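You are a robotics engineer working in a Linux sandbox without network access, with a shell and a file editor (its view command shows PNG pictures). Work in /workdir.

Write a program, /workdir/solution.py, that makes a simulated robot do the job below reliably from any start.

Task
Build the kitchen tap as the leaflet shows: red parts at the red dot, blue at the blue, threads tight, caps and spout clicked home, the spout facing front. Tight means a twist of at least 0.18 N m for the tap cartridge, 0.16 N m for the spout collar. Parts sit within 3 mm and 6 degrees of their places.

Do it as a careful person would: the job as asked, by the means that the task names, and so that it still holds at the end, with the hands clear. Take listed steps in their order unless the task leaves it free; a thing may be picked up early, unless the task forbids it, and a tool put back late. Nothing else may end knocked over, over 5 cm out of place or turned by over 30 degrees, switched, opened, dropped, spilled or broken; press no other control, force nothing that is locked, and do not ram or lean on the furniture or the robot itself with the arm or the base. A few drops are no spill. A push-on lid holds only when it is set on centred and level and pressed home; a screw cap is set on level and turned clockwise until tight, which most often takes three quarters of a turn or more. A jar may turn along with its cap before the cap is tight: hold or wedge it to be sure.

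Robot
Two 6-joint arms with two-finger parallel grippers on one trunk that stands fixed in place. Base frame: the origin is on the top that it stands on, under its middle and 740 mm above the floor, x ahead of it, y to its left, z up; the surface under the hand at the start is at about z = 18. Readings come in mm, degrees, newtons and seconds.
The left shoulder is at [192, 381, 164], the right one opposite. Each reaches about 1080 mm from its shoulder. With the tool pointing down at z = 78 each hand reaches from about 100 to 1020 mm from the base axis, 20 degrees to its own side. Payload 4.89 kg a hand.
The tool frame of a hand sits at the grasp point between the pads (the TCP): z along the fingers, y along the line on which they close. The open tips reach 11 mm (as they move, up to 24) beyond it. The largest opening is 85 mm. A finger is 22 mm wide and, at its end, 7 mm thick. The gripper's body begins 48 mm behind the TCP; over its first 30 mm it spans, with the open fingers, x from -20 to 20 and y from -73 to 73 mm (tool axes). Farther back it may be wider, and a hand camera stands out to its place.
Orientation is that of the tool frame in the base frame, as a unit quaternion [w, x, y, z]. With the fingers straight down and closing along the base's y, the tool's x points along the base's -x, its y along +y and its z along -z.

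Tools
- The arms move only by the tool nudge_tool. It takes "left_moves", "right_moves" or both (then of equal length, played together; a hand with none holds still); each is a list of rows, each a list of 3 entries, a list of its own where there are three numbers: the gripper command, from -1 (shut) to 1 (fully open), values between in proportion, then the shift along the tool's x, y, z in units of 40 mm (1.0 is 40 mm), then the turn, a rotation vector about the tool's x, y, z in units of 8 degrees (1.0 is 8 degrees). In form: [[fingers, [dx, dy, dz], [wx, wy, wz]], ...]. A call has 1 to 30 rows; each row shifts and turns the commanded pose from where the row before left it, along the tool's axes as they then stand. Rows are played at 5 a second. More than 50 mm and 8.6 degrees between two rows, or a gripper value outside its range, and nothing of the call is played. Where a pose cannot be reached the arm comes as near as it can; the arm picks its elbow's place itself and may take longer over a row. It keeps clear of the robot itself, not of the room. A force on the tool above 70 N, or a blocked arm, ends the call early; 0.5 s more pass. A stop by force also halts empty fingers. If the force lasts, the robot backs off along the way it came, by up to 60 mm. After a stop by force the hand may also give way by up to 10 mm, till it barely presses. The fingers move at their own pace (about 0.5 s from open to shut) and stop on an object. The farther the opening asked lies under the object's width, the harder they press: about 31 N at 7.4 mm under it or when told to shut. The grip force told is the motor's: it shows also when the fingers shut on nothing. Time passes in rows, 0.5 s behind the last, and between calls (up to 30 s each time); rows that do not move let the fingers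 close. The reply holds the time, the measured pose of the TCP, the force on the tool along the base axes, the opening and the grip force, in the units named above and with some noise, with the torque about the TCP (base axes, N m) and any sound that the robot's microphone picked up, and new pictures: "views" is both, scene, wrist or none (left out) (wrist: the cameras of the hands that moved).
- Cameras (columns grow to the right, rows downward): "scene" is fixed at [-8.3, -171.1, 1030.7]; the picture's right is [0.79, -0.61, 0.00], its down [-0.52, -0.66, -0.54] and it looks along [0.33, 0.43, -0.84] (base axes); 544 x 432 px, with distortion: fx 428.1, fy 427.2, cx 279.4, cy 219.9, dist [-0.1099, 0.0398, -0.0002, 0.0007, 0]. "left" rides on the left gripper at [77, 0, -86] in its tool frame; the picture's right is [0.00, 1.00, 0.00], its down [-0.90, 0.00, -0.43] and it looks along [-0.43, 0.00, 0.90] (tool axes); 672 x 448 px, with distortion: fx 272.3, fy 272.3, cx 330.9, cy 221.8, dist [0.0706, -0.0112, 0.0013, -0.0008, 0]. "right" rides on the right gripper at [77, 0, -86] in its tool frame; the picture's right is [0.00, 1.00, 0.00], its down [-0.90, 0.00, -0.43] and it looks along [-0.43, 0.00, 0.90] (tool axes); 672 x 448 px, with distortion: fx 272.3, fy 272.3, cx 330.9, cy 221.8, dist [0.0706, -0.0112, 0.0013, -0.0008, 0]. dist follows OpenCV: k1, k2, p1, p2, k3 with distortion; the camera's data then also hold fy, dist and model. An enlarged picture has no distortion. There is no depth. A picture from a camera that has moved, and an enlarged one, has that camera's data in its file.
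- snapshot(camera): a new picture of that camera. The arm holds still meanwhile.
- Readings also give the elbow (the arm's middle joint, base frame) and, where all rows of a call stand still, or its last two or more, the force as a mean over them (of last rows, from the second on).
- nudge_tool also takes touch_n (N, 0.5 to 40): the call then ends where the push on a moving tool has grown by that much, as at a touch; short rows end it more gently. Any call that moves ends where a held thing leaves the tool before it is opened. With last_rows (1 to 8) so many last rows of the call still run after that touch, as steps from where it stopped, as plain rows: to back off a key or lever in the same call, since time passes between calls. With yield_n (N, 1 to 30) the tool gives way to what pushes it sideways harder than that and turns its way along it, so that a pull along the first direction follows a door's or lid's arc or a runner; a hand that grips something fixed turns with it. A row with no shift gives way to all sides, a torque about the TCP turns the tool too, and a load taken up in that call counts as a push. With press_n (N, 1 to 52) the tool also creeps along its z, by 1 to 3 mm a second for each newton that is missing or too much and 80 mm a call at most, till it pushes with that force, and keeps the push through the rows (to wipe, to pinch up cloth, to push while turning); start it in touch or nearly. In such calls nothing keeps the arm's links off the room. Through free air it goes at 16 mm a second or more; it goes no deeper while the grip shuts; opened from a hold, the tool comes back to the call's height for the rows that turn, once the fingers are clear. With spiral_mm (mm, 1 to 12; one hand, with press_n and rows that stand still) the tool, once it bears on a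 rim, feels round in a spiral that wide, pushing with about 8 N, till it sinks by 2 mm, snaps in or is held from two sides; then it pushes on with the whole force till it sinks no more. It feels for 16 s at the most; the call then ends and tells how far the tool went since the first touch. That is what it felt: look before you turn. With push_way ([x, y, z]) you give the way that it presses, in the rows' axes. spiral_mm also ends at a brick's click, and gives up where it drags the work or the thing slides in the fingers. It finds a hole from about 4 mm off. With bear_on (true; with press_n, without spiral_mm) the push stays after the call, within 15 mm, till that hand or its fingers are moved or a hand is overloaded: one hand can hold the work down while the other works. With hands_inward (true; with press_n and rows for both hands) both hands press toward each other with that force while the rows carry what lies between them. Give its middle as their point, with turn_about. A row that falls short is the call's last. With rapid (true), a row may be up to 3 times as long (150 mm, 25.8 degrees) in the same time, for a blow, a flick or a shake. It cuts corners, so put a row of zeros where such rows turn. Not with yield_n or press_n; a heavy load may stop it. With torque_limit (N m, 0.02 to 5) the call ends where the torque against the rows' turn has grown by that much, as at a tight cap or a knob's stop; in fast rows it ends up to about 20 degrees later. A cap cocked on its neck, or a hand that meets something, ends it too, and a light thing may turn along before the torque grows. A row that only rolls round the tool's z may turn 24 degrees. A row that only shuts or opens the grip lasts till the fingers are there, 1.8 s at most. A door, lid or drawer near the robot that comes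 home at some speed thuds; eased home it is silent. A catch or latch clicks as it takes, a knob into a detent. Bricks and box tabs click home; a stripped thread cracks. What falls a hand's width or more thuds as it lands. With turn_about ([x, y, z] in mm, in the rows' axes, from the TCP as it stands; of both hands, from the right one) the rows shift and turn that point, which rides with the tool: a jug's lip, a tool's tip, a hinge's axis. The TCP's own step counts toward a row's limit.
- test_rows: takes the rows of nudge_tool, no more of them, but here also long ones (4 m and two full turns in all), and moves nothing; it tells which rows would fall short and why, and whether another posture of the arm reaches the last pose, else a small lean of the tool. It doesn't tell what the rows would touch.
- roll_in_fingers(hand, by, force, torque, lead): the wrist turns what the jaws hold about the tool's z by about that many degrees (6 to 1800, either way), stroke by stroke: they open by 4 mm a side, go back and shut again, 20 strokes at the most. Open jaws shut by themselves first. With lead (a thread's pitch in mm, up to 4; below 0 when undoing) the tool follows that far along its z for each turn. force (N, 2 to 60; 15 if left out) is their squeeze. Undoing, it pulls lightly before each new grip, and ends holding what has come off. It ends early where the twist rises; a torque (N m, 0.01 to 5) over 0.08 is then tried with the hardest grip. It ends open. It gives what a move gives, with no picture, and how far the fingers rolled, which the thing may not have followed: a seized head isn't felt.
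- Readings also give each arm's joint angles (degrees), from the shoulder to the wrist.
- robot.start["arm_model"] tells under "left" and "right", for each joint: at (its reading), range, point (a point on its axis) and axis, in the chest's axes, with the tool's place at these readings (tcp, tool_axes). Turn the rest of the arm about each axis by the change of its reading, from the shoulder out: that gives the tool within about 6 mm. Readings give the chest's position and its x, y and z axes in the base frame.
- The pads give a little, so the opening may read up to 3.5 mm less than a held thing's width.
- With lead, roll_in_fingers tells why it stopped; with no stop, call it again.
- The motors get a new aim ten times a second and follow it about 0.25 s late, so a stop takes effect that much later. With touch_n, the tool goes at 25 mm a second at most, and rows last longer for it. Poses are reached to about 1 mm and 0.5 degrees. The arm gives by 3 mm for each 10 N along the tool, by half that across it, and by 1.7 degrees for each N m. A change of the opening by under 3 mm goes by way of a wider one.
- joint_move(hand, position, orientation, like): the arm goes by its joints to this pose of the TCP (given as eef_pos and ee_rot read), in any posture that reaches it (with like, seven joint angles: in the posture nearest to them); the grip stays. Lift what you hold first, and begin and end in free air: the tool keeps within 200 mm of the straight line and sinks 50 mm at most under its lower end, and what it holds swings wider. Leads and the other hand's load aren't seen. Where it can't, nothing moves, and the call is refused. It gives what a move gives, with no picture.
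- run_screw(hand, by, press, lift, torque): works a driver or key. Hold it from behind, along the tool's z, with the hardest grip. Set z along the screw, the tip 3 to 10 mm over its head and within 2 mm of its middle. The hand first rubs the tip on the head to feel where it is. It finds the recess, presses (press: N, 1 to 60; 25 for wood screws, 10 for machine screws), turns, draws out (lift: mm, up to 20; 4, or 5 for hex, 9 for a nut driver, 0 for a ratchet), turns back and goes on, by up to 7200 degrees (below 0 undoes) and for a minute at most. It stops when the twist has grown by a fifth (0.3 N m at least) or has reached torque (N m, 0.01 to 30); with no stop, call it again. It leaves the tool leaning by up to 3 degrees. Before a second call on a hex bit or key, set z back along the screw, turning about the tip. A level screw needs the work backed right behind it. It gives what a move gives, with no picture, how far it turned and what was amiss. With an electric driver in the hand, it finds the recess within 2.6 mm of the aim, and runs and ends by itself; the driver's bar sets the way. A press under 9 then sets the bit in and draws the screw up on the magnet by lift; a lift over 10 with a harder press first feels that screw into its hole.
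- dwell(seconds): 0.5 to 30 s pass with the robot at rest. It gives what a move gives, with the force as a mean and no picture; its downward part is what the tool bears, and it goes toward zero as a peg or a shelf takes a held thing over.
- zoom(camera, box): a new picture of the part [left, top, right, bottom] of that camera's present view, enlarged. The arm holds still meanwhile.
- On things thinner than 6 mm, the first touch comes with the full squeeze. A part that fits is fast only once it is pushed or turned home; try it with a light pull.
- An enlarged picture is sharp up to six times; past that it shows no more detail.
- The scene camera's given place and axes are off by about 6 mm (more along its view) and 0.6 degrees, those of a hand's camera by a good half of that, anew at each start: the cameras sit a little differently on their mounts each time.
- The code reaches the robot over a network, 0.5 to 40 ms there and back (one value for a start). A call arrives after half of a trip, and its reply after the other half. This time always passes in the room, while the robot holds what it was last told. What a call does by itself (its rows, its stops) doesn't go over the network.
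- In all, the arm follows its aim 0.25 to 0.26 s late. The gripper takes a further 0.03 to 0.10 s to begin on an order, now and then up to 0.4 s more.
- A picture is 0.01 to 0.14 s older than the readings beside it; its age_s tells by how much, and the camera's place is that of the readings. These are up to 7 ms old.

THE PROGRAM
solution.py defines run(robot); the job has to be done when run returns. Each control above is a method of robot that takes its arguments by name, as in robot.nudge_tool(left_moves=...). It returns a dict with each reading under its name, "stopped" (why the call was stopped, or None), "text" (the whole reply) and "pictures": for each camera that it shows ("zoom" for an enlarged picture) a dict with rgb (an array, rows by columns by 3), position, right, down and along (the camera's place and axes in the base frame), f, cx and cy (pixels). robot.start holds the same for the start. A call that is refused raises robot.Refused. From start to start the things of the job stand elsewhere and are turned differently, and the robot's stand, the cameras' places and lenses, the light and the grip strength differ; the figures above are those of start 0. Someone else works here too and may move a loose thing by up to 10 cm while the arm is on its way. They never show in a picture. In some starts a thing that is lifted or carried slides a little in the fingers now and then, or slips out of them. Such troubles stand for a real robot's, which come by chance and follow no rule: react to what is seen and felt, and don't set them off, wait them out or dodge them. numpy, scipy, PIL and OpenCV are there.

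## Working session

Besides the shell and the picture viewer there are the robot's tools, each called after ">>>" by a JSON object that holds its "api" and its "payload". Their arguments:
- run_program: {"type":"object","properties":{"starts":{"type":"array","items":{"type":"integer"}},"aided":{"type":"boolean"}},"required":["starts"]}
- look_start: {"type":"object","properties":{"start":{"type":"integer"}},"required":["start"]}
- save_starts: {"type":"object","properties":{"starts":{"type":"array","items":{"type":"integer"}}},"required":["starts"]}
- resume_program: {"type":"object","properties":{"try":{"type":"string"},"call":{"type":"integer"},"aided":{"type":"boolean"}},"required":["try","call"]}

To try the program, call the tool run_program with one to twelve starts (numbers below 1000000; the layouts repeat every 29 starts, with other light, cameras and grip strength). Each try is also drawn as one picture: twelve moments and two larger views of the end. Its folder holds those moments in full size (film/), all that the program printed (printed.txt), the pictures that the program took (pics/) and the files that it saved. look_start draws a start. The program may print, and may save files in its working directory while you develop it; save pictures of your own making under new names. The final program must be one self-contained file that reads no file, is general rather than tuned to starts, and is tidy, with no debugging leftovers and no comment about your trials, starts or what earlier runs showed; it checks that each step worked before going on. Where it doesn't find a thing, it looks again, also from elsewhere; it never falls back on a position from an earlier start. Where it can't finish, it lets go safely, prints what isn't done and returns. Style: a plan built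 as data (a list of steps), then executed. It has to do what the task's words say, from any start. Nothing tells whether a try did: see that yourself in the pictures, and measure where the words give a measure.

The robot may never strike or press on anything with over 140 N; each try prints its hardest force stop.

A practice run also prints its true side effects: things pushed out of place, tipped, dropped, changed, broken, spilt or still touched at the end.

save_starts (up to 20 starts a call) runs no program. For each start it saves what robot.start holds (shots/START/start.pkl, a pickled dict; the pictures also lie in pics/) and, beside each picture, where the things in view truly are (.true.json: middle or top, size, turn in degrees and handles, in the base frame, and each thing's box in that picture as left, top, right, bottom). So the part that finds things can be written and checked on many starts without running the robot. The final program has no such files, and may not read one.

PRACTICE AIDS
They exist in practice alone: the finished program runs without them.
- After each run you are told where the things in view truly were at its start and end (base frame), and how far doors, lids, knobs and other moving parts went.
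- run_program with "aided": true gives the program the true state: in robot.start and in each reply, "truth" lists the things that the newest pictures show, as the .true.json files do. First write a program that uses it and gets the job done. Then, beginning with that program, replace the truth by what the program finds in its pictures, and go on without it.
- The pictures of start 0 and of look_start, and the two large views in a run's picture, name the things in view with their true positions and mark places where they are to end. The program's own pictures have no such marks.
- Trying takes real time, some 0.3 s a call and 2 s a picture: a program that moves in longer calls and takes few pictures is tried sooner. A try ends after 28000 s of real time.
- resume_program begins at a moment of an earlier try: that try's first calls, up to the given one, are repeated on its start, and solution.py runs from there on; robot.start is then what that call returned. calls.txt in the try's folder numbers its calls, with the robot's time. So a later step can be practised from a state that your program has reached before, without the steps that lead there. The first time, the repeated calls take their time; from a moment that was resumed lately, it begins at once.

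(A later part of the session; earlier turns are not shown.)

>>> {"api": "run_program", "payload": {"starts": [1,2,3,6,8,10,17,20,22,24,26,28], "aided": true}}

```text
start 1: the program ran to its end; ended at 1182 s after 560 calls; force stops 0; side effects: none; picture: runs/017_start1/film.png
truly, at the start (base frame, mm): fibre washer middle [233.0, 635.0, 37.0], turned -90.0 degrees; valve shroud middle [433.0, 301.0, 39.0], turned 43.0 degrees; cross handle middle [430.0, 635.0, 34.0], turned -67.0 degrees; fibre washer middle [233.0, 245.0, 37.0], turned -90.0 degrees; valve shroud middle [443.0, 544.0, 39.0], turned 49.0 degrees; cross handle middle [222.0, 362.0, 34.0], turned -47.0 degrees; tap cartridge middle [123.0, 642.0, 12.0], turned -87.0 degrees; index cap middle [262.0, 489.0, 34.0], turned 74.0 degrees; tap cartridge middle [393.0, 159.0, 38.0], turned 124.0 degrees; index cap middle [242.0, 284.0, 34.0], turned -32.0 degrees; spout collar middle [452.0, 378.0, 35.0], turned 62.0 degrees; tap spout middle [506.0, 189.0, 119.0], turned 50.0 degrees; leg tube middle [383.0, 105.0, 58.0], turned -90.0 degrees; leg tube middle [458.0, 105.0, 58.0], turned -90.0 degrees; leg tube middle [308.0, 105.0, 58.0], turned -90.0 degrees; leg socket middle [383.0, 25.0, 24.0], turned -90.0 degrees
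truly, at the end (base frame, mm): fibre washer middle [349.0, 524.0, 101.0], turned -90.0 degrees; valve shroud middle [348.0, 355.0, 117.0], turned 47.0 degrees; cross handle middle [348.0, 525.0, 138.0], turned -39.0 degrees; valve shroud middle [348.0, 525.0, 117.0], turned 51.0 degrees; cross handle middle [348.0, 355.0, 138.0], turned -45.0 degrees; tap cartridge middle [348.0, 525.0, 121.0], turned -46.0 degrees; index cap middle [348.0, 525.0, 155.0], turned 68.0 degrees; tap cartridge middle [348.0, 355.0, 121.0], turned -154.0 degrees; index cap middle [348.0, 355.0, 155.0], turned -35.0 degrees; spout collar middle [348.0, 440.0, 103.0], turned 62.0 degrees; tap spout middle [302.0, 484.0, 194.0], turned -134.0 degrees
truly, parts that move: glue gun switch turns from 0 (shut) to 90 (open) degrees: 0 at the start, 0 to 0 on the way, 0 at the end
Attempt 1 to fit the shroud at the red port: the fingers did not close on it
Attempt 1 to fit the spout at the middle port: it does not sit right
Attempt 2 to fit the spout at the middle port: no spout is to be seen
Attempt 3 to fit the spout at the middle port: no spout is to be seen
Attempt 4 to fit the spout at the middle port: no spout is to be seen
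Attempt 5 to fit the spout at the middle port: no spout is to be seen
Attempt 6 to fit the spout at the middle port: no spout is to be seen
Not done: fit the spout at the middle port; take the hand away
clock 1181.7 calls 560 pics 129 cpu 145

start 2: the program ran to its end; ended at 1142 s after 549 calls; force stops 0; side effects: none; picture: runs/017_start2/film.png
truly, at the start (base frame, mm): fibre washer middle [233.0, 635.0, 37.0], turned -90.0 degrees; valve shroud middle [240.0, 479.0, 39.0], turned -47.0 degrees; cross handle middle [458.0, 594.0, 34.0], turned -177.0 degrees; fibre washer middle [233.0, 245.0, 37.0], turned -90.0 degrees; valve shroud middle [372.0, 291.0, 39.0], turned 93.0 degrees; cross handle middle [257.0, 396.0, 34.0], turned -68.0 degrees; tap cartridge middle [201.0, 758.0, 12.0], turned -166.0 degrees; index cap middle [315.0, 638.0, 34.0], turned -45.0 degrees; tap cartridge middle [174.0, 174.0, 38.0], turned 142.0 degrees; index cap middle [254.0, 319.0, 34.0], turned -83.0 degrees; spout collar middle [443.0, 469.0, 35.0], turned 147.0 degrees; tap spout middle [506.0, 189.0, 119.0], turned 50.0 degrees; leg tube middle [383.0, 105.0, 58.0], turned -90.0 degrees; leg tube middle [458.0, 105.0, 58.0], turned -90.0 degrees; leg tube middle [308.0, 105.0, 58.0], turned -90.0 degrees; leg socket middle [383.0, 25.0, 24.0], turned -90.0 degrees
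truly, at the end (base frame, mm): fibre washer middle [348.0, 524.0, 101.0], turned -90.0 degrees; valve shroud middle [348.0, 525.0, 117.0], turned -47.0 degrees; cross handle middle [348.0, 525.0, 138.0], turned 135.0 degrees; valve shroud middle [348.0, 355.0, 117.0], turned 90.0 degrees; cross handle middle [348.0, 355.0, 138.0], turned -45.0 degrees; tap cartridge middle [348.0, 525.0, 121.0], turned -77.0 degrees; index cap middle [348.0, 525.0, 155.0], turned -45.0 degrees; index cap middle [348.0, 355.0, 155.0], turned -81.0 degrees; spout collar middle [348.0, 440.0, 103.0], turned 150.0 degrees; tap spout middle [303.0, 485.0, 194.0], turned -135.0 degrees
Attempt 1 to fit the spout at the middle port: it does not sit right
Attempt 2 to fit the spout at the middle port: no spout is to be seen
Attempt 3 to fit the spout at the middle port: no spout is to be seen
Attempt 4 to fit the spout at the middle port: no spout is to be seen
Attempt 5 to fit the spout at the middle port: no spout is to be seen
Attempt 6 to fit the spout at the middle port: no spout is to be seen
Not done: fit the spout at the middle port; take the hand away
clock 1142.1 calls 549 pics 122 cpu 126

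start 3: the program ran to its end; ended at 948 s after 411 calls; force stops 0; side effects: none; picture: runs/017_start3/film.png
truly, at the start (base frame, mm): fibre washer middle [233.0, 435.0, 37.0], turned -90.0 degrees; valve shroud middle [371.0, 414.0, 39.0], turned -79.0 degrees; cross handle middle [458.0, 435.0, 34.0], turned -70.0 degrees; fibre washer middle [233.0, 45.0, 37.0], turned -90.0 degrees; valve shroud middle [378.0, 60.0, 39.0], turned -115.0 degrees; cross handle middle [228.0, 220.0, 35.0], turned -82.0 degrees; tap cartridge middle [136.0, 262.0, 38.0], turned -48.0 degrees; index cap middle [261.0, 407.0, 34.0], turned 81.0 degrees; tap cartridge middle [202.0, -25.0, 38.0], turned -99.0 degrees; index cap middle [238.0, 91.0, 34.0], turned -85.0 degrees; spout collar middle [448.0, 315.0, 35.0], turned -138.0 degrees; tap spout middle [506.0, -11.0, 119.0], turned 50.0 degrees; orange t-shirt middle [171.0, 755.0, 19.0], its own corners (two of the hem, then the upper outer ends) [[242.0, 801.0, 2.0], [261.0, 790.0, 2.0], [208.0, 705.0, 1.0], [234.0, 707.0, 2.0]], the middle of its top edge [75.0, 744.0, 21.0], 23% lying open; leg tube middle [383.0, -95.0, 58.0], turned -90.0 degrees; leg tube middle [458.0, -95.0, 58.0], turned -90.0 degrees; leg tube middle [308.0, -95.0, 58.0], turned -90.0 degrees
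truly, at the end (base frame, mm): fibre washer middle [348.0, 325.0, 101.0], turned -91.0 degrees; valve shroud middle [348.0, 325.0, 117.0], turned -79.0 degrees; cross handle middle [348.0, 325.0, 138.0], turned -45.0 degrees; valve shroud middle [348.0, 155.0, 117.0], turned -107.0 degrees; cross handle middle [348.0, 155.0, 138.0], turned -45.0 degrees; index cap middle [348.0, 325.0, 155.0], turned 81.0 degrees; index cap middle [348.0, 155.0, 155.0], turned -84.0 degrees; spout collar middle [348.0, 240.0, 103.0], turned -135.0 degrees; tap spout middle [289.0, 239.0, 195.0], turned -89.0 degrees
The tap is built.
clock 948.2 calls 411 pics 75 cpu 79

start 6: the program ran to its end; ended at 1519 s after 595 calls; force stops 0; side effects: none; picture: runs/017_start6/film.png
truly, at the start (base frame, mm): fibre washer middle [233.0, 435.0, 37.0], turned -90.0 degrees; valve shroud middle [451.0, 244.0, 39.0], turned 14.0 degrees; cross handle middle [387.0, 430.0, 34.0], turned -147.0 degrees; fibre washer middle [233.0, 45.0, 37.0], turned -90.0 degrees; valve shroud middle [323.0, 52.0, 39.0], turned -42.0 degrees; cross handle middle [233.0, 195.0, 34.0], turned -45.0 degrees; index cap middle [253.0, 469.0, 34.0], turned 50.0 degrees; tap cartridge middle [174.0, 345.0, 38.0], turned 151.0 degrees; index cap middle [264.0, 110.0, 34.0], turned -88.0 degrees; spout collar middle [270.0, 332.0, 35.0], turned 96.0 degrees; tap spout middle [506.0, -11.0, 119.0], turned 50.0 degrees; tap leaflet middle [612.0, 265.0, 133.0], turned -90.0 degrees; leg tube middle [383.0, -95.0, 58.0], turned -90.0 degrees; leg tube middle [308.0, -95.0, 58.0], turned -90.0 degrees; leg tube middle [458.0, -95.0, 58.0], turned -90.0 degrees; leg tube middle [233.0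, -95.0, 58.0], turned -90.0 degrees
truly, at the end (base frame, mm): valve shroud middle [348.0, 325.0, 117.0], turned 14.0 degrees; cross handle middle [348.0, 325.0, 138.0], turned -134.0 degrees; valve shroud middle [348.0, 155.0, 117.0], turned -42.0 degrees; cross handle middle [348.0, 155.0, 138.0], turned -45.0 degrees; index cap middle [348.0, 325.0, 155.0], turned 50.0 degrees; index cap middle [348.0, 155.0, 155.0], turned -89.0 degrees; spout collar middle [270.0, 332.0, 35.0], turned 96.0 degrees; tap spout middle [506.0, -11.0, 119.0], turned 50.0 degrees; tap leaflet middle [612.0, 265.0, 133.0], turned -90.0 degrees; leg tube middle [383.0, -95.0, 58.0], turned -90.0 degrees; leg tube middle [308.0, -95.0, 58.0], turned -90.0 degrees; leg tube middle [458.0, -95.0, 58.0], turned -90.0 degrees
Attempt 1 to fit the handle at the blue port: stopped in row 8 (left hand): the held thing left the tool; the commanded pose is now the measured one
Attempt 1 to fit the collar at the middle port: stopped in row 11 (left hand): the force on the tool changed by as much as was asked; the commanded pose now lies on the row's line, as far along as the tool got
Attempt 2 to fit the collar at the middle port: there is no way to take it
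Attempt 3 to fit the collar at the middle port: no collar is to be seen
Attempt 4 to fit the collar at the middle port: no collar is to be seen
Attempt 5 to fit the collar at the middle port: there is no way to take it
Attempt 6 to fit the collar at the middle port: there is no way to take it
Not done: fit the collar at the middle port; fit the spout at the middle port; take the hand away
clock 1519.0 calls 595 pics 164 cpu 877

start 8: the program ran to its end; ended at 1176 s after 550 calls; force stops 0; side effects: none; picture: runs/017_start8/film.png
truly, at the start (base frame, mm): fibre washer middle [233.0, 635.0, 37.0], turned -90.0 degrees; valve shroud middle [244.0, 409.0, 42.0], turned -115.0 degrees; cross handle middle [445.0, 627.0, 34.0], turned -83.0 degrees; fibre washer middle [233.0, 245.0, 37.0], turned -90.0 degrees; valve shroud middle [457.0, 338.0, 39.0], turned -119.0 degrees; cross handle middle [238.0, 530.0, 34.0], turned 84.0 degrees; tap cartridge middle [183.0, 684.0, 38.0], turned -3.0 degrees; index cap middle [230.0, 593.0, 34.0], turned -90.0 degrees; tap cartridge middle [182.0, 337.0, 38.0], turned 85.0 degrees; index cap middle [278.0, 279.0, 34.0], turned 14.0 degrees; spout collar middle [439.0, 416.0, 35.0], turned -43.0 degrees; tap spout middle [506.0, 189.0, 119.0], turned 50.0 degrees; leg tube middle [383.0, 105.0, 58.0], turned -90.0 degrees; leg tube middle [308.0, 105.0, 58.0], turned -90.0 degrees; leg tube middle [458.0, 105.0, 58.0], turned -90.0 degrees; leg tube middle [233.0, 105.0, 58.0], turned -90.0 degrees
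truly, at the end (base frame, mm): fibre washer middle [348.0, 525.0, 101.0], turned -91.0 degrees; valve shroud middle [349.0, 525.0, 117.0], turned 78.0 degrees; cross handle middle [348.0, 355.0, 138.0], turned -45.0 degrees; valve shroud middle [348.0, 355.0, 117.0], turned -119.0 degrees; cross handle middle [348.0, 525.0, 138.0], turned 134.0 degrees; tap cartridge middle [348.0, 525.0, 121.0], turned -55.0 degrees; index cap middle [348.0, 525.0, 155.0], turned -92.0 degrees; index cap middle [348.0, 355.0, 155.0], turned 17.0 degrees; spout collar middle [348.0, 440.0, 103.0], turned -39.0 degrees; tap spout middle [302.0, 485.0, 194.0], turned -135.0 degrees
Attempt 1 to fit the shroud at the red port: the arm did not get there
Attempt 1 to fit the spout at the middle port: it does not sit right
Attempt 2 to fit the spout at the middle port: no spout is to be seen
Attempt 3 to fit the spout at the middle port: no spout is to be seen
Attempt 4 to fit the spout at the middle port: no spout is to be seen
Attempt 5 to fit the spout at the middle port: no spout is to be seen
Attempt 6 to fit the spout at the middle port: no spout is to be seen
Not done: fit the spout at the middle port; take the hand away
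clock 1175.8 calls 550 pics 126 cpu 177

start 10: the program ran to its end; ended at 1235 s after 593 calls; force stops 0; side effects: none; picture: runs/017_start10/film.png
truly, at the start (base frame, mm): fibre washer middle [233.0, 635.0, 37.0], turned -90.0 degrees; valve shroud middle [461.0, 395.0, 39.0], turned 158.0 degrees; cross handle middle [446.0, 641.0, 37.0], turned -83.0 degrees; fibre washer middle [233.0, 245.0, 37.0], turned -90.0 degrees; valve shroud middle [454.0, 329.0, 39.0], turned 21.0 degrees; cross handle middle [233.0, 395.0, 34.0], turned -45.0 degrees; tap cartridge middle [241.0, 762.0, 12.0], turned 170.0 degrees; index cap middle [250.0, 545.0, 34.0], turned 25.0 degrees; tap cartridge middle [155.0, 210.0, 38.0], turned -26.0 degrees; index cap middle [326.0, 248.0, 34.0], turned -169.0 degrees; spout collar middle [246.0, 485.0, 35.0], turned -87.0 degrees; tap spout middle [506.0, 189.0, 119.0], turned 50.0 degrees; orange t-shirt middle [171.0, 955.0, 19.0], its own corners (two of the hem, then the upper outer ends) [[242.0, 1001.0, 2.0], [261.0, 990.0, 2.0], [208.0, 905.0, 1.0], [234.0, 907.0, 2.0]], the middle of its top edge [75.0, 944.0, 21.0], 23% lying open; leg tube middle [383.0, 105.0, 58.0], turned -90.0 degrees; leg tube middle [458.0, 105.0, 58.0], turned -90.0 degrees; leg tube middle [308.0, 105.0, 58.0], turned -90.0 degrees
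truly, at the end (base frame, mm): fibre washer middle [348.0, 524.0, 101.0], turned -90.0 degrees; valve shroud middle [348.0, 526.0, 117.0], turned 158.0 degrees; cross handle middle [348.0, 525.0, 138.0], turned 45.0 degrees; valve shroud middle [349.0, 355.0, 117.0], turned 21.0 degrees; cross handle middle [348.0, 355.0, 138.0], turned -45.0 degrees; tap cartridge middle [348.0, 525.0, 121.0], turned 15.0 degrees; index cap middle [348.0, 525.0, 155.0], turned 25.0 degrees; index cap middle [348.0, 355.0, 155.0], turned -167.0 degrees; spout collar middle [348.0, 440.0, 103.0], turned -85.0 degrees; tap spout middle [303.0, 485.0, 194.0], turned -135.0 degrees
Attempt 1 to fit the red cartridge at the red port: stopped in row 4 (left hand): the held thing left the tool; the commanded pose is now the measured one
Attempt 1 to fit the red cap at the red port: the fingers did not close on it
Attempt 1 to fit the spout at the middle port: it does not sit right
Attempt 2 to fit the spout at the middle port: no spout is to be seen
Attempt 3 to fit the spout at the middle port: no spout is to be seen
Attempt 4 to fit the spout at the middle port: no spout is to be seen
Attempt 5 to fit the spout at the middle port: no spout is to be seen
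Attempt 6 to fit the spout at the middle port: no spout is to be seen
Not done: fit the spout at the middle port; take the hand away
clock 1234.9 calls 593 pics 134 cpu 159

start 17: the program ran to its end; ended at 1155 s after 546 calls; force stops 0; side effects: none; picture: runs/017_start17/film.png
truly, at the start (base frame, mm): fibre washer middle [233.0, 635.0, 37.0], turned -90.0 degrees; valve shroud middle [418.0, 635.0, 39.0], turned -120.0 degrees; cross handle middle [432.0, 497.0, 34.0], turned 51.0 degrees; fibre washer middle [233.0, 245.0, 37.0], turned -90.0 degrees; valve shroud middle [280.0, 248.0, 39.0], turned -91.0 degrees; cross handle middle [228.0, 420.0, 34.0], turned -43.0 degrees; tap cartridge middle [300.0, 707.0, 38.0], turned 16.0 degrees; index cap middle [240.0, 587.0, 34.0], turned -10.0 degrees; tap cartridge middle [330.0, 164.0, 38.0], turned 25.0 degrees; index cap middle [237.0, 303.0, 38.0], turned 97.0 degrees; spout collar middle [445.0, 314.0, 35.0], turned 61.0 degrees; tap spout middle [506.0, 189.0, 119.0], turned 50.0 degrees; leg tube middle [458.0, 105.0, 58.0], turned -90.0 degrees; leg leaflet middle [612.0, -185.0, 133.0], turned -90.0 degrees; leg socket middle [458.0, 25.0, 24.0], turned -90.0 degrees; leg tube middle [383.0, 105.0, 58.0], turned -90.0 degrees
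truly, at the end (base frame, mm): fibre washer middle [349.0, 525.0, 101.0], turned -89.0 degrees; valve shroud middle [349.0, 525.0, 117.0], turned -121.0 degrees; cross handle middle [348.0, 525.0, 138.0], turned 134.0 degrees; valve shroud middle [348.0, 355.0, 117.0], turned -90.0 degrees; cross handle middle [348.0, 355.0, 138.0], turned -45.0 degrees; tap cartridge middle [348.0, 525.0, 121.0], turned -24.0 degrees; index cap middle [348.0, 525.0, 155.0], turned -11.0 degrees; index cap middle [348.0, 355.0, 155.0], turned -180.0 degrees; spout collar middle [348.0, 440.0, 103.0], turned 64.0 degrees; tap spout middle [304.0, 486.0, 193.0], turned -137.0 degrees
Attempt 1 to fit the handle at the red port: the fingers did not close on it
Attempt 1 to fit the spout at the middle port: it does not sit right
Attempt 2 to fit the spout at the middle port: no spout is to be seen
Attempt 3 to fit the spout at the middle port: no spout is to be seen
Attempt 4 to fit the spout at the middle port: no spout is to be seen
Attempt 5 to fit the spout at the middle port: no spout is to be seen
Attempt 6 to fit the spout at the middle port: no spout is to be seen
Not done: fit the spout at the middle port; take the hand away
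clock 1155.2 calls 546 pics 125 cpu 136

start 20: the program did not end by itself; ended at 488 s after 197 calls; force stops 0; side effects: none; picture: runs/017_start20/film.png
truly, at the start (base frame, mm): fibre washer middle [233.0, 385.0, 37.0], turned -90.0 degrees; valve shroud middle [439.0, 267.0, 39.0], turned 72.0 degrees; cross handle middle [431.0, 151.0, 34.0], turned -42.0 degrees; fibre washer middle [233.0, -5.0, 37.0], turned -90.0 degrees; valve shroud middle [438.0, 75.0, 39.0], turned -1.0 degrees; cross handle middle [237.0, 128.0, 34.0], turned -65.0 degrees; tap cartridge middle [322.0, 468.0, 38.0], turned 5.0 degrees; index cap middle [247.0, 307.0, 34.0], turned 135.0 degrees; tap cartridge middle [362.0, -95.0, 18.0], turned 173.0 degrees; index cap middle [237.0, 30.0, 34.0], turned -167.0 degrees; spout collar middle [369.0, 379.0, 35.0], turned -107.0 degrees; tap spout middle [506.0, -61.0, 119.0], turned 50.0 degrees; tap leaflet middle [612.0, 215.0, 133.0], turned -90.0 degrees; leg tube middle [458.0, -145.0, 58.0], turned -90.0 degrees; leg tube middle [383.0, -145.0, 58.0], turned -90.0 degrees; leg tube middle [308.0, -145.0, 58.0], turned -90.0 degrees
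truly, at the end (base frame, mm): fibre washer middle [348.0, 275.0, 101.0], turned -85.0 degrees; valve shroud middle [439.0, 267.0, 39.0], turned 72.0 degrees; cross handle middle [431.0, 151.0, 34.0], turned -42.0 degrees; fibre washer middle [347.0, 105.0, 102.0], turned -92.0 degrees; valve shroud middle [438.0, 75.0, 39.0], turned -1.0 degrees; cross handle middle [237.0, 128.0, 34.0], turned -65.0 degrees; tap cartridge middle [348.0, 275.0, 121.0], turned -47.0 degrees; index cap middle [247.0, 307.0, 34.0], turned 135.0 degrees; tap cartridge middle [294.0, -8.0, 37.0], turned 99.0 degrees; index cap middle [237.0, 30.0, 34.0], turned -167.0 degrees; spout collar middle [369.0, 379.0, 35.0], turned -107.0 degrees; tap spout middle [506.0, -61.0, 119.0], turned 50.0 degrees; tap leaflet middle [612.0, 215.0, 133.0], turned -90.0 degrees
Attempt 1 to fit the blue cartridge at the blue port: stopped in row 1 (left hand): the held thing left the tool; the commanded pose is now the measured one

start 22: the program ran to its end; ended at 1321 s after 600 calls; force stops 0; side effects: none; picture: runs/017_start22/film.png
truly, at the start (base frame, mm): fibre washer middle [233.0, 435.0, 37.0], turned -90.0 degrees; valve shroud middle [457.0, 164.0, 39.0], turned 35.0 degrees; cross handle middle [444.0, 361.0, 34.0], turned -169.0 degrees; fibre washer middle [233.0, 45.0, 37.0], turned -90.0 degrees; valve shroud middle [446.0, 240.0, 39.0], turned 176.0 degrees; cross handle middle [231.0, 246.0, 34.0], turned -42.0 degrees; tap cartridge middle [450.0, 560.0, 12.0], turned -165.0 degrees; index cap middle [239.0, 462.0, 34.0], turned -162.0 degrees; tap cartridge middle [270.0, -43.0, 38.0], turned -151.0 degrees; index cap middle [254.0, 140.0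, 34.0], turned -102.0 degrees; spout collar middle [252.0, 397.0, 35.0], turned 37.0 degrees; tap spout middle [506.0, -11.0, 119.0], turned 50.0 degrees; leg tube middle [383.0, -95.0, 58.0], turned -90.0 degrees; leg tube middle [458.0, -95.0, 58.0], turned -90.0 degrees; leg tube middle [308.0, -95.0, 58.0], turned -90.0 degrees; leg tube middle [233.0, -95.0, 58.0], turned -90.0 degrees
truly, at the end (base frame, mm): fibre washer middle [347.0, 325.0, 101.0], turned -100.0 degrees; valve shroud middle [349.0, 155.0, 117.0], turned 36.0 degrees; cross handle middle [348.0, 325.0, 138.0], turned -135.0 degrees; valve shroud middle [349.0, 325.0, 117.0], turned -179.0 degrees; cross handle middle [348.0, 155.0, 138.0], turned -45.0 degrees; tap cartridge middle [348.0, 325.0, 121.0], turned -96.0 degrees; index cap middle [348.0, 325.0, 155.0], turned 161.0 degrees; index cap middle [348.0, 155.0, 155.0], turned -102.0 degrees; spout collar middle [348.0, 240.0, 103.0], turned 83.0 degrees; tap spout middle [289.0, 240.0, 195.0], turned -90.0 degrees
truly, parts that move: glue gun switch turns from 0 (shut) to 90 (open) degrees: 0 at the start, 0 to 0 on the way, 0 at the end
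Attempt 1 to fit the handle at the red port: the fingers did not close on it
Attempt 2 to fit the handle at the red port: the fingers did not close on it
Attempt 3 to fit the handle at the red port: the fingers did not close on it
Attempt 4 to fit the handle at the red port: the fingers did not close on it
Attempt 5 to fit the handle at the red port: stopped in row 7 (left hand): the held thing left the tool; the commanded pose is now the measured one
Attempt 1 to fit the collar at the middle port: stopped in row 8 (left hand): the held thing left the tool; the commanded pose is now the measured one
The tap is built.
clock 1321.2 calls 600 pics 124 cpu 240

start 24: the program ran to its end; ended at 1154 s after 554 calls; force stops 0; side effects: none; picture: runs/017_start24/film.png
truly, at the start (base frame, mm): fibre washer middle [233.0, 635.0, 37.0], turned -90.0 degrees; valve shroud middle [434.0, 458.0, 39.0], turned -107.0 degrees; cross handle middle [394.0, 623.0, 34.0], turned -35.0 degrees; fibre washer middle [233.0, 245.0, 37.0], turned -90.0 degrees; valve shroud middle [448.0, 391.0, 39.0], turned 156.0 degrees; cross handle middle [259.0, 423.0, 34.0], turned -180.0 degrees; tap cartridge middle [161.0, 693.0, 38.0], turned -153.0 degrees; index cap middle [241.0, 588.0, 34.0], turned -91.0 degrees; index cap middle [232.0, 324.0, 38.0], turned 54.0 degrees; spout collar middle [230.0, 504.0, 35.0], turned 175.0 degrees; tap spout middle [506.0, 189.0, 119.0], turned 50.0 degrees; leg tube middle [383.0, 105.0, 58.0], turned -90.0 degrees; leg tube middle [458.0, 105.0, 58.0], turned -90.0 degrees; leg tube middle [308.0, 105.0, 58.0], turned -90.0 degrees; leg socket middle [383.0, 25.0, 24.0], turned -90.0 degrees; leg socket middle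 [458.0, 25.0, 24.0], turned -90.0 degrees
truly, at the end (base frame, mm): fibre washer middle [348.0, 525.0, 101.0], turned -90.0 degrees; valve shroud middle [348.0, 525.0, 117.0], turned -107.0 degrees; cross handle middle [348.0, 525.0, 138.0], turned 45.0 degrees; valve shroud middle [348.0, 355.0, 117.0], turned 155.0 degrees; cross handle middle [348.0, 355.0, 138.0], turned -135.0 degrees; index cap middle [348.0, 525.0, 155.0], turned -98.0 degrees; index cap middle [348.0, 355.0, 155.0], turned 131.0 degrees; spout collar middle [348.0, 440.0, 103.0], turned 178.0 degrees; tap spout middle [304.0, 487.0, 193.0], turned -137.0 degrees
Attempt 1 to fit the handle at the blue port: the fingers did not close on it
Attempt 1 to fit the spout at the middle port: it does not sit right
Attempt 2 to fit the spout at the middle port: no spout is to be seen
Attempt 3 to fit the spout at the middle port: no spout is to be seen
Attempt 4 to fit the spout at the middle port: no spout is to be seen
Attempt 5 to fit the spout at the middle port: no spout is to be seen
Attempt 6 to fit the spout at the middle port: no spout is to be seen
Not done: fit the spout at the middle port; take the hand away
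clock 1153.5 calls 554 pics 126 cpu 136

start 26: the program ran to its end; ended at 1074 s after 467 calls; force stops 0; side effects: none; picture: runs/017_start26/film.png
truly, at the start (base frame, mm): fibre washer middle [233.0, 435.0, 37.0], turned -90.0 degrees; valve shroud middle [445.0, 351.0, 39.0], turned 40.0 degrees; cross handle middle [403.0, 444.0, 34.0], turned -154.0 degrees; fibre washer middle [233.0, 45.0, 37.0], turned -90.0 degrees; valve shroud middle [373.0, 55.0, 39.0], turned -45.0 degrees; cross handle middle [233.0, 195.0, 34.0], turned -45.0 degrees; tap cartridge middle [176.0, 282.0, 38.0], turned -143.0 degrees; index cap middle [244.0, 294.0, 34.0], turned -65.0 degrees; tap cartridge middle [323.0, -50.0, 18.0], turned 141.0 degrees; index cap middle [291.0, 83.0, 34.0], turned -92.0 degrees; spout collar middle [463.0, 150.0, 35.0], turned 71.0 degrees; tap spout middle [506.0, -11.0, 119.0], turned 50.0 degrees; leg tube middle [383.0, -95.0, 58.0], turned -90.0 degrees; leg tube middle [309.0, -95.0, 58.0], turned -103.0 degrees; leg tube middle [458.0, -95.0, 58.0], turned -90.0 degrees; leg tube middle [233.0, -95.0, 58.0], turned -90.0 degrees
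truly, at the end (base frame, mm): fibre washer middle [349.0, 325.0, 101.0], turned -89.0 degrees; valve shroud middle [348.0, 326.0, 117.0], turned 40.0 degrees; cross handle middle [348.0, 325.0, 138.0], turned -135.0 degrees; valve shroud middle [348.0, 155.0, 117.0], turned -46.0 degrees; cross handle middle [348.0, 155.0, 138.0], turned -45.0 degrees; index cap middle [348.0, 325.0, 155.0], turned -65.0 degrees; index cap middle [348.0, 155.0, 155.0], turned -90.0 degrees; spout collar middle [348.0, 240.0, 103.0], turned 73.0 degrees; tap spout middle [289.0, 240.0, 195.0], turned -90.0 degrees
Attempt 1 to fit the handle at the red port: the fingers did not close on it
The tap is built.
clock 1074.2 calls 467 pics 88 cpu 153

start 28: the program ran to its end; ended at 1197 s after 544 calls; force stops 0; side effects: none; picture: runs/017_start28/film.png
truly, at the start (base frame, mm): fibre washer middle [233.0, 635.0, 37.0], turned -90.0 degrees; valve shroud middle [364.0, 638.0, 39.0], turned -101.0 degrees; cross handle middle [458.0, 635.0, 34.0], turned -70.0 degrees; fibre washer middle [233.0, 245.0, 37.0], turned -90.0 degrees; valve shroud middle [442.0, 358.0, 39.0], turned -97.0 degrees; cross handle middle [223.0, 457.0, 34.0], turned -52.0 degrees; tap cartridge middle [156.0, 692.0, 38.0], turned 117.0 degrees; index cap middle [255.0, 568.0, 34.0], turned 52.0 degrees; tap cartridge middle [334.0, 143.0, 20.0], turned 58.0 degrees; index cap middle [245.0, 360.0, 34.0], turned 27.0 degrees; spout collar middle [390.0, 261.0, 35.0], turned 69.0 degrees; tap spout middle [506.0, 189.0, 119.0], turned 50.0 degrees; leg tube middle [383.0, 105.0, 58.0], turned -90.0 degrees; leg tube middle [458.0, 105.0, 58.0], turned -90.0 degrees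; leg tube middle [308.0, 105.0, 58.0], turned -90.0 degrees; leg socket middle [383.0, 25.0, 24.0], turned -90.0 degrees
truly, at the end (base frame, mm): fibre washer middle [348.0, 524.0, 101.0], turned -87.0 degrees; valve shroud middle [348.0, 525.0, 117.0], turned -101.0 degrees; cross handle middle [348.0, 355.0, 138.0], turned -45.0 degrees; valve shroud middle [348.0, 355.0, 117.0], turned -97.0 degrees; cross handle middle [348.0, 525.0, 138.0], turned -45.0 degrees; tap cartridge middle [348.0, 525.0, 121.0], turned 48.0 degrees; index cap middle [348.0, 525.0, 155.0], turned 47.0 degrees; index cap middle [348.0, 355.0, 155.0], turned 27.0 degrees; spout collar middle [348.0, 440.0, 103.0], turned 69.0 degrees; tap spout middle [304.0, 486.0, 194.0], turned -136.0 degrees
Attempt 1 to fit the spout at the middle port: it does not sit right
Attempt 2 to fit the spout at the middle port: no spout is to be seen
Attempt 3 to fit the spout at the middle port: no spout is to be seen
Attempt 4 to fit the spout at the middle port: no spout is to be seen
Attempt 5 to fit the spout at the middle port: no spout is to be seen
Attempt 6 to fit the spout at the middle port: no spout is to be seen
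Not done: fit the spout at the middle port; take the hand away
clock 1196.7 calls 544 pics 122 cpu 138
```

```bash
cd /workdir; grep -A22 -m1 "== fit the spout" runs/017_start1/log.txt | cut -c1-200; n=$(grep -m1 "over" <(grep -A22 -m1 "== fit the spout" runs/017_start1/log.txt) | cut -d' ' -f1); sed -n "$((n-6)),$((n+14))p" runs/017_start1/trace.txt | cut -c1-220
```

```text
406 943 p77 == fit the spout at the middle port
409 949 p78 measure spout 0.65 -40.06 [3.04,0.55,-1.54]
409 949 p78 grasp 11.99 21 34 2.30 0.00 True
412 953 p79 measure spout 0.70 -39.89 [2.2,-0.98,1.96]
412 953 p79 grasp 9.98 21 34 2.30 0.00 True
418 962 p79 closed 20.60 21 [-0.27,-0.12,-0.12] [-0.3,-0.9,-0.2] 21.6
423 973 p80 in hand spout 0.61 [0.14,-0.07,0.1] [-0.16,-0.0,0.17] 0.48
423 973 p80   slid 0.64 [0.39,-0.09,2.75] [-0.14,0.41,0.16]
423 973 p80   slid 0.65 [0.2,0.0,5.61] [-0.11,-0.22,0.13]
423 973 p80   slid 0.65 [0.2,0.0,5.61] [-0.11,-0.22,0.13]
423 973 p80   slid 0.66 [-0.15,0.13,6.49] [0.04,-0.09,-0.03]
426 976 p81 in hand spout 0.65 [-0.01,-0.0,-0.0] [-0.03,-0.03,0.04] 0.11
426 976 p81   slid 0.65 [-0.01,-0.0,-0.0] [-0.03,-0.03,0.04]
426 976 p81   slid 0.65 [-0.01,-0.0,-0.0] [-0.03,-0.03,0.04]
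426 976 p81   slid 0.65 [-0.01,-0.0,-0.0] [-0.03,-0.03,0.04]
426 976 p81   slid 0.65 [0.7,-0.05,-0.25] [0.0,0.08,-0.02]
428 979 p81 over [-0.36,0.5,36.88] 0.26
429 984 p81 ['heard: snap']
430 986 p81 pressed -6.51 True [0.6,0.1,14.7]
437 1001 p82 ['heard: pop']
438 1001 p83 examine spout [0.46,0.46,0.32,0.32,0.29] [-1.19,-1.42,0.17] [-0.59,0.52,0.48]
438 1001 p83 TROUBLE it does not sit right
438 1001 p83 == fit the spout at the middle port
422 973.2 nudge_tool {'left_moves': 7} [342.3,439.9,327.1] [-0.5,0.6,-2.5] [-0.02,-0.1,-0.01] 20.6 21.5 [-32.0,-34.2,0.0,116.3,82.2,90.2,147.6] []
423 973.2 zoom {}       
424 973.2 test_rows {'left_moves': 7}       ['every row is in reach']
425 975.8 nudge_tool {'left_moves': 6} [342.4,439.7,333.2] [0.4,-0.2,-2.0] [0.01,-0.1,-0.01] 20.6 21.7 [-32.0,-34.0,0.0,115.4,81.4,90.2,147.6] []
426 975.8 zoom {}       
427 977.6 joint_move {} [341.8,439.6,315.4] [-0.3,0.2,-2.9] [0.02,-0.07,0.0] 20.6 22.2 [-32.1,-34.5,0.0,118.2,83.8,90.2,147.6] []
428 978.6 dwell {'seconds': 0.5} [341.7,439.6,315.6] [-0.6,0.7,-1.5] [0.03,-0.11,-0.02] 20.6 21.0 [-32.1,-34.5,0.0,118.1,83.7,90.2,147.6] []
429 983.7 nudge_tool {'left_moves': 23, 'press_n': 16} [342.5,439.5,272.2] [0.4,0.3,14.9] [-0.02,0.0,-0.04] 20.6 21.2 [-32.0,-34.8,0.0,124.7,90.1,90.2,147.6] ['heard: snap']
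430 985.5 nudge_tool {'left_moves': 6, 'press_n': 16} [342.5,439.5,272.2] [0.6,0.1,14.7] [-0.04,0.01,-0.01] 20.6 21.9 [-32.0,-34.8,0.0,124.7,90.1,90.2,147.6] []
431 987.2 nudge_tool {'left_moves': 1} [343.4,439.9,272.5] [0.8,-0.1,-0.4] [-0.03,0.01,0.01] 28.9 0.0 [-31.9,-34.5,0.0,124.5,90.0,90.3,147.8] []
432 989.4 nudge_tool {'left_moves': 8} [341.9,439.6,346.1] [0.2,0.4,0.3] [-0.01,-0.05,0.01] 28.9 0.0 [-32.0,-33.8,0.0,113.4,79.6,90.3,147.6] []
433 989.4 test_rows {'left_moves': 20}       ['every row is in reach']
434 994.0 nudge_tool {'left_moves': 20} [240.8,321.8,362.2] [0.3,0.2,-0.1] [0.02,-0.01,0.03] 85.4 0.1 [13.0,-42.5,0.0,116.3,76.1,109.0,83.5] []
435 994.0 zoom {}       
436 994.0 test_rows {'left_moves': 30}       ['every row is in reach']
437 1000.8 nudge_tool {'left_moves': 30} [191.4,524.1,359.7] [-0.6,-0.6,0.4] [-0.03,-0.01,0.01] 85.4 0.0 [-117.8,-51.4,0.0,112.4,42.8,82.7,-158.2] ['the left upper arm leant on something, up to 7 N', 'heard: pop']
438 1000.8 zoom {}       
439 1005.4 dwell {'seconds': 1} [191.4,524.1,359.7] [-0.1,-0.2,0.1] [0.01,-0.01,0.04] 85.4 0.1 [-117.8,-51.4,0.0,112.4,42.8,82.7,-158.2] []
440 1005.4 test_rows {'left_moves': 22}       ['every row is in reach']
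441 1010.4 nudge_tool {'left_moves': 22} [321.6,251.5,460.9] [0.6,0.1,-0.6] [0.0,0.0,-0.02] 85.4 0.1 [5.8,-17.3,0.0,84.8,54.2,88.3,6.3] []
442 1010.4 zoom {}       
```

View /workdir/runs/017_start1/film.png

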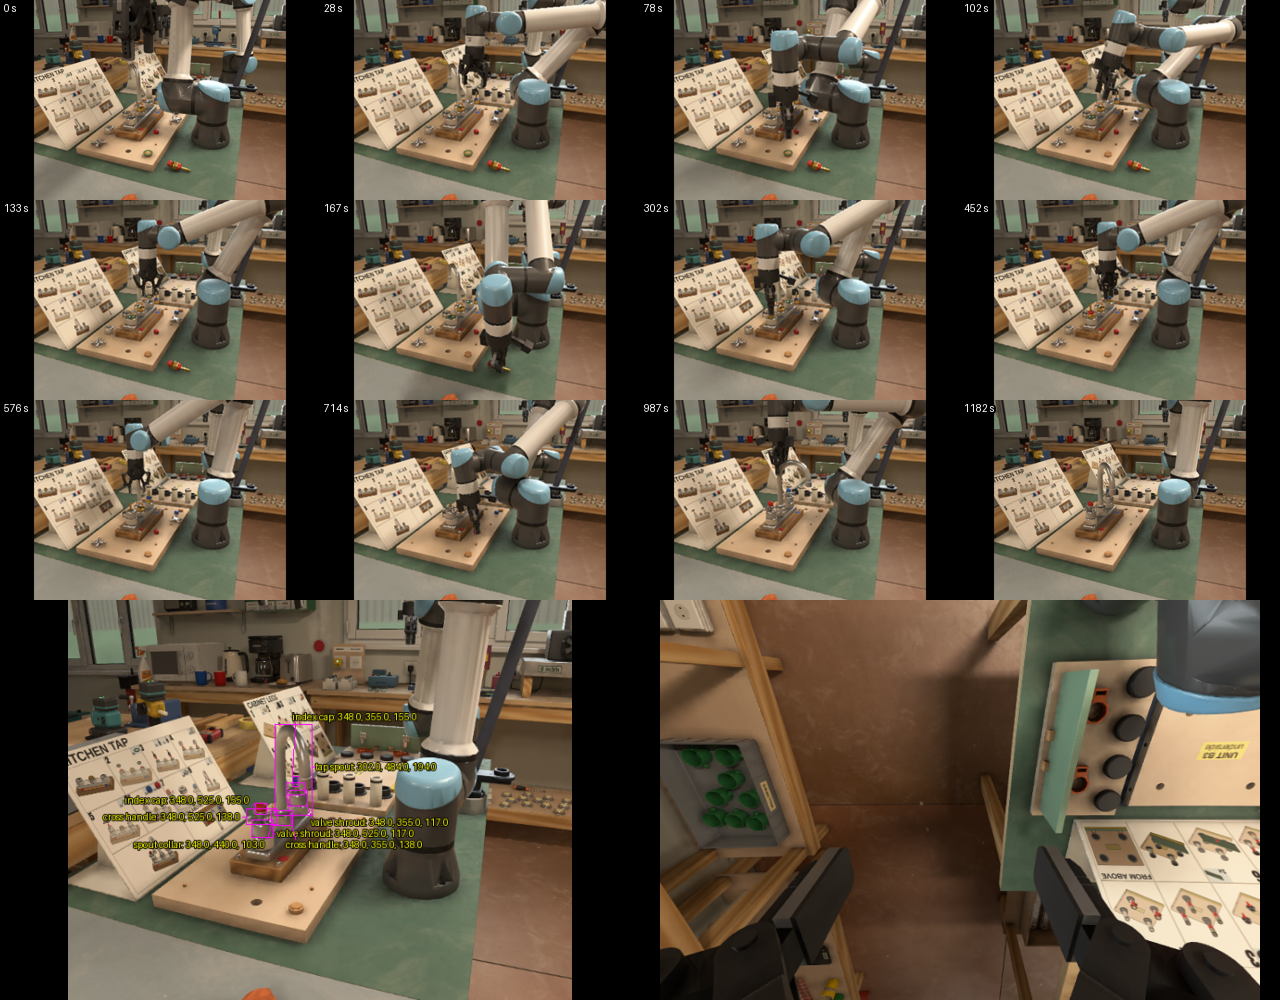

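```bash
cd /workdir/runs; for d in 017_*; do echo "## $d"; grep -E "leant|heard|bump|touch|met|short" $d/trace.txt | grep -vE "heard: snap'\]$|'touch_n'.*\[\]$" | sed -E 's/\{[^}]*\}//' | cut -c1-270; done | head -90
```

```text
## 017_start1
437 1000.8 nudge_tool  [191.4,524.1,359.7] [-0.6,-0.6,0.4] [-0.03,-0.01,0.01] 85.4 0.0 [-117.8,-51.4,0.0,112.4,42.8,82.7,-158.2] ['the left upper arm leant on something, up to 7 N', 'heard: pop']
## 017_start10
104 183.4 nudge_tool  [240.0,771.7,49.7] [-0.3,-0.1,0.1] [-0.02,0.0,-0.01] 14.6 0.0 [-83.9,5.0,0.0,131.3,127.2,88.1,-168.9] ['stopped in row 4 (left hand): the held thing left the tool; the commanded pose is now the measured one']
470 1054.9 nudge_tool  [190.5,520.6,356.9] [0.5,-0.1,0.0] [-0.01,0.0,0.04] 85.2 0.1 [-120.7,-52.9,0.0,112.9,41.7,83.0,-161.5] ['the left upper arm leant on something, up to 7 N', 'heard: pop']
## 017_start17
423 974.4 nudge_tool  [185.3,519.0,363.5] [-0.3,-0.3,0.6] [0.01,-0.02,0.0] 84.9 0.0 [-121.5,-52.5,0.0,111.7,40.9,84.2,-161.8] ['the left upper arm leant on something, up to 8 N', 'heard: pop']
## 017_start2
426 961.1 nudge_tool  [190.0,524.5,358.1] [-0.6,-0.3,-0.4] [0.0,0.02,0.0] 84.8 0.0 [-117.5,-51.5,0.0,112.7,43.4,83.0,-158.6] ['the left upper arm leant on something, up to 5 N', 'heard: pop']
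## 017_start20
## 017_start22
## 017_start24
431 972.5 nudge_tool  [182.1,526.2,365.3] [0.1,0.1,0.2] [0.05,0.0,0.0] 85.4 0.1 [-122.5,-51.8,0.0,111.4,41.4,83.8,-163.5] ['the left upper arm leant on something, up to 6 N', 'heard: pop']
## 017_start26
## 017_start28
421 1016.0 nudge_tool  [186.3,519.0,360.2] [0.1,-0.7,-0.5] [-0.03,0.0,0.0] 85.3 0.2 [-122.7,-53.1,0.0,112.3,40.6,83.9,-164.2] ['the left upper arm leant on something, up to 5 N', 'heard: pop']
## 017_start3
## 017_start6
392 802.8 nudge_tool  [268.3,330.3,71.1] [-0.1,0.6,0.6] [-0.04,-0.02,0.01] 55.2 0.1 [-13.5,-29.1,0.0,151.2,112.1,89.6,1.4] ["stopped in row 11 (left hand): the force on the tool changed by as much as was asked; the commanded pose now lies on the row's line, as far along
## 017_start8
427 997.2 nudge_tool  [191.2,522.8,358.9] [0.5,-0.8,-0.6] [0.01,-0.01,-0.01] 85.3 0.0 [-117.9,-51.6,0.0,112.6,42.7,82.8,-159.1] ['the left upper arm leant on something, up to 10 N', 'heard: pop']
```

```bash
cd /workdir/runs; tail -12 017_start20/log.txt | cut -c1-200; tail -3 017_start20/trace.txt | cut -c1-200; tail -5 017_start20/printed.txt; tail -3 017_start20/calls.txt | cut -c1-200; grep -h "closed" 017_*/log.txt | awk '{print $6, $5, $NF}' | sort -n | awk '{a[$1]=a[$1]" "$2} END{for(k in a) print k":"a[k]}' | sed 's/0 / /g'
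```

```text
172 408 p35   seen red cap 0.78 [246.84,307.48,34.5] 0.00
172 408 p35   seen blue cap 0.84 [236.1,30.0,34.5] 0.00
178 442 p37 examine blue cartridge [0.09,0.1,0.1] [-6.02,-1.33,2.39] [4.74,3.15,10.3]
181 446 p38 measure blue cartridge 0.64 [294.45,-8.04,40.21] 90.72 26.00
189 454 p42   seen collar 0.65 [368.96,379.77,35.0] 0.00
189 454 p42   seen handle 0.57 [431.08,152.11,34.0] 0.00
189 454 p42   seen handle 0.56 [237.47,127.88,34.0] 0.00
189 454 p42   seen shroud 0.67 [438.64,75.55,39.2] 0.00
189 454 p42   seen shroud 0.58 [439.5,267.9,39.2] 0.00
189 454 p42   seen red cap 0.78 [246.64,307.26,34.5] 0.00
189 454 p42   seen blue cap 0.83 [237.22,29.98,34.5] 0.00
197 488 p46   seen collar 0.67 [368.71,378.94,35.0] 0.00
195 487.5 nudge_tool {'left_moves': 17} [320.1,294.8,404.5] [0.1,0.5,0.3] [-0.02,0.01,0.02] 85.1 0.1 [-6.2,-29.8,0.0,102.1,68.3,85.6,48.6] []
196 487.5 zoom {}       
197 487.5 zoom {}       
Attempt 1 to fit the blue cartridge at the blue port: stopped in row 1 (left hand): the held thing left the tool; the commanded pose is now the measured one
195 487.5 s nudge_tool
196 487.5 s zoom
197 487.6 s zoom
35.50: 32.2 32.3 32.3 32.4 32.4 32.9 32.9 33.0 33.0 33.50
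31.60: 30.6 30.7 30.7 30.8 30.8 30.8 30.9 31.0 31.1 31.2 31.3 31.3 31.6 31.6 31.7 31.8 31.8 31.9 31.9 32.0 32.0 32.0 32.1 32.10
20.50: 12.7 20.2 20.4 20.5 20.7 20.7 20.7 20.7 20.7 20.8 20.8 20.8 20.8 20.8 20.9 20.9 20.9 20.9 20.9 21.0 21.1 21.3 21.40
41.50: 41.1 41.3 41.3 41.9 41.9 42.0 42.0 42.1 42.1 42.3 42.3 42.5 42.5 42.5 42.5 42.6 42.8 42.8 42.8 42.8 42.80
8: 7.9 7.9 7.9 8.0 8.0 8.0 8.10
21: 20.6 20.7 20.7 20.7 20.8 20.8 20.8 20.9 21.0 21.20
23: 22.1 22.3 22.3 22.3 22.3 22.3 22.4 22.4 22.5 22.6 22.6 22.6 22.6 22.6 22.6 22.6 22.7 22.7 22.7 22.7 22.7 22.8 22.8 22.8 22.8 22.8 22.8 22.8 22.8 22.8 22.8 22.9 22.9 22.9 22.9 22.9 22.9 22.9 22.9 23.0 23.1 24.00
30: 29.1 29.2 29.50
39: 31.3 37.2 37.2 37.3 37.5 37.5 37.6 37.6 38.2 38.4 38.5 38.6 38.6 38.8 38.8 38.8 38.9 38.9 38.9 38.9 39.0 39.0 39.00
58: 50.5 51.2 57.7 57.8 57.8 57.9 57.9 57.9 57.9 57.9 58.0 58.0 58.0 58.1 58.1 58.1 58.2 58.2 58.2 58.2 58.20
```

```bash
cd /workdir/runs; dmesg 2>/dev/null | tail -3; cat /sys/fs/cgroup/memory.events /sys/fs/cgroup/memory.peak /sys/fs/cgroup/memory.max 2>/dev/null | tr '\n' ' '; echo; show(){ echo "## $1"; grep -v "  seen" 017_start$1/log.txt | grep -A$3 -m1 "== fit the $2" | cut -c1-150; }; show 6 collar 26; show 8 "shroud at the red" 16; show 20 "blue cartridge" 16
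```

```text
## 6
383 790 p73 == fit the collar at the middle port
386 794 p74 measure collar 0.97 [269.34,331.48,35.76] 1.89 26.00
386 794 p74 grasp 17.67 41.50 54.50 10.00 10.00 True
389 797 p75 measure collar 0.93 [269.75,331.4,35.75] 2.07 26.00
389 797 p75 grasp 13.93 41.50 54.50 10.00 10.00 True
392 803 p75 TROUBLE stopped in row 11 (left hand): the force on the tool changed by as much as was asked; the commanded pose now lies on the row's lin
392 803 p75 == fit the collar at the middle port
408 838 p81 examine collar [0.49,0.44,0.36] [0.8,-1.85,-14.33] [-7.11,-7.08,-6.43]
427 906 p90 measure collar 0.07 [236.92,682.38,22.51] 98.65 0.00
438 951 p95 measure collar 0.78 [331.06,293.58,99.0] 87.77 77.00
438 951 p95 TROUBLE there is no way to take it
438 951 p95 == fit the collar at the middle port
454 1009 p101 examine collar [0.45,0.44,0.37] [1.17,-2.49,-13.53] [-10.82,-8.7,-4.24]
473 1077 p110 measure collar 0.58 [331.83,185.4,98.77] 88.12 77.00
481 1085 p114 TROUBLE no collar is to be seen
481 1085 p114 == fit the collar at the middle port
496 1148 p120 examine collar [0.46,0.45,0.34] [1.62,-2.8,-12.51] [-16.77,-9.99,10.29]
515 1216 p129 measure collar 0.06 [239.88,675.35,21.73] 92.13 0.00
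523 1227 p133 TROUBLE no collar is to be seen
523 1227 p133 == fit the collar at the middle port
538 1292 p139 examine collar [0.41,0.36,0.37] [1.81,-3.3,-11.77] [-17.23,-12.55,4.49]
557 1361 p148 measure collar 0.69 [331.4,185.57,98.73] 88.46 77.00
557 1361 p148 TROUBLE there is no way to take it
557 1361 p148 == fit the collar at the middle port
573 1420 p154 examine collar [0.46,0.41,0.35] [1.02,-2.56,-13.67] [-9.45,-8.2,-4.71]
592 1489 p163 measure collar 0.66 [332.12,178.83,98.71] 87.69 77.00
592 1489 p163 TROUBLE there is no way to take it
## 8
164 465 p31 == fit the shroud at the red port
167 469 p32 measure shroud 0.90 [244.56,408.48,41.38] 10.01 26.00
167 469 p32 grasp 13.87 39 52 10.01 0.00 True
170 474 p33 measure shroud 0.89 [244.53,408.49,42.71] 10.18 26.00
170 474 p33 grasp 11.87 39 52 10.18 0.00 True
173 479 p33 TROUBLE the arm did not get there
173 479 p33 == fit the shroud at the red port
189 531 p39 examine shroud [0.56,0.21,0.28,0.29,0.28,0.3,0.33,0.31] [1.05,2.1,-16.57] [10.5,-12.72,-8.49]
192 536 p40 measure shroud 0.90 [244.41,408.69,41.74] 9.64 26.00
192 536 p40 grasp 16.36 39 52 9.64 0.00 True
196 545 p41 measure shroud 0.90 [244.51,408.71,43.21] 9.43 26.00
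196 545 p41 grasp 15.80 39 52 9.43 0.00 True
202 553 p41 closed 37.50 39 [0.39,0.38,-0.01] [0.3,0.6,-0.3] 19.2
207 562 p42 in hand shroud 0.83 [-0.57,-0.02,-0.38] [0.26,-1.21,-0.05] 1.15
209 564 p42 over [0.39,0.07,58.07] 1.13
211 572 p42 pressed -0.84 False [-0.7,-0.9,5.7]
219 582 p44 examine shroud [0.78,0.77,0.31,0.25,0.25,0.3,0.2,0.41] [0.33,0.22,-0.2] [0.17,-1.55,0.12]
## 20
124 303 p26 == fit the blue cartridge at the blue port
127 310 p27 measure blue cartridge 0.79 [361.71,-95.37,17.71] 78.87 0.00
127 310 p27 grasp 11.34 30 43 0.13 79.00 False
130 332 p28 measure blue cartridge 0.80 [361.79,-95.16,16.59] 79.39 0.00
130 332 p28 grasp 9.36 30 43 0.39 79.00 False
136 357 p28 closed 29.10 30 [-0.54,0.01,-0.18] [0.3,-0.8,-0.6] 27.7
140 364 p29 in hand blue cartridge 0.78 [0.41,-0.02,0.43] [0.16,-0.12,-0.27] 0.69
142 366 p29 over [-0.17,0.01,2.71] 1.95
144 369 p29 pressed -0.46 False [-0.3,0.7,2.8]
150 380 p30 measure blue cartridge 0.74 [299.77,-10.01,38.23] 101.72 26.00
150 380 p30 grasp 66.28 23 36 11.72 90.00 True
153 384 p31 measure blue cartridge 0.75 [299.64,-10.41,37.0] 101.14 26.00
153 384 p31 grasp 63.95 23 36 11.14 90.00 True
159 394 p31 closed 22.30 23 [-0.01,-0.62,0.16] [-0.5,0.1,0.1] 27.9
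162 396 p31 TROUBLE stopped in row 1 (left hand): the held thing left the tool; the commanded pose is now the measured one
162 396 p31 == fit the blue cartridge at the blue port
178 442 p37 examine blue cartridge [0.09,0.1,0.1] [-6.02,-1.33,2.39] [4.74,3.15,10.3]
```

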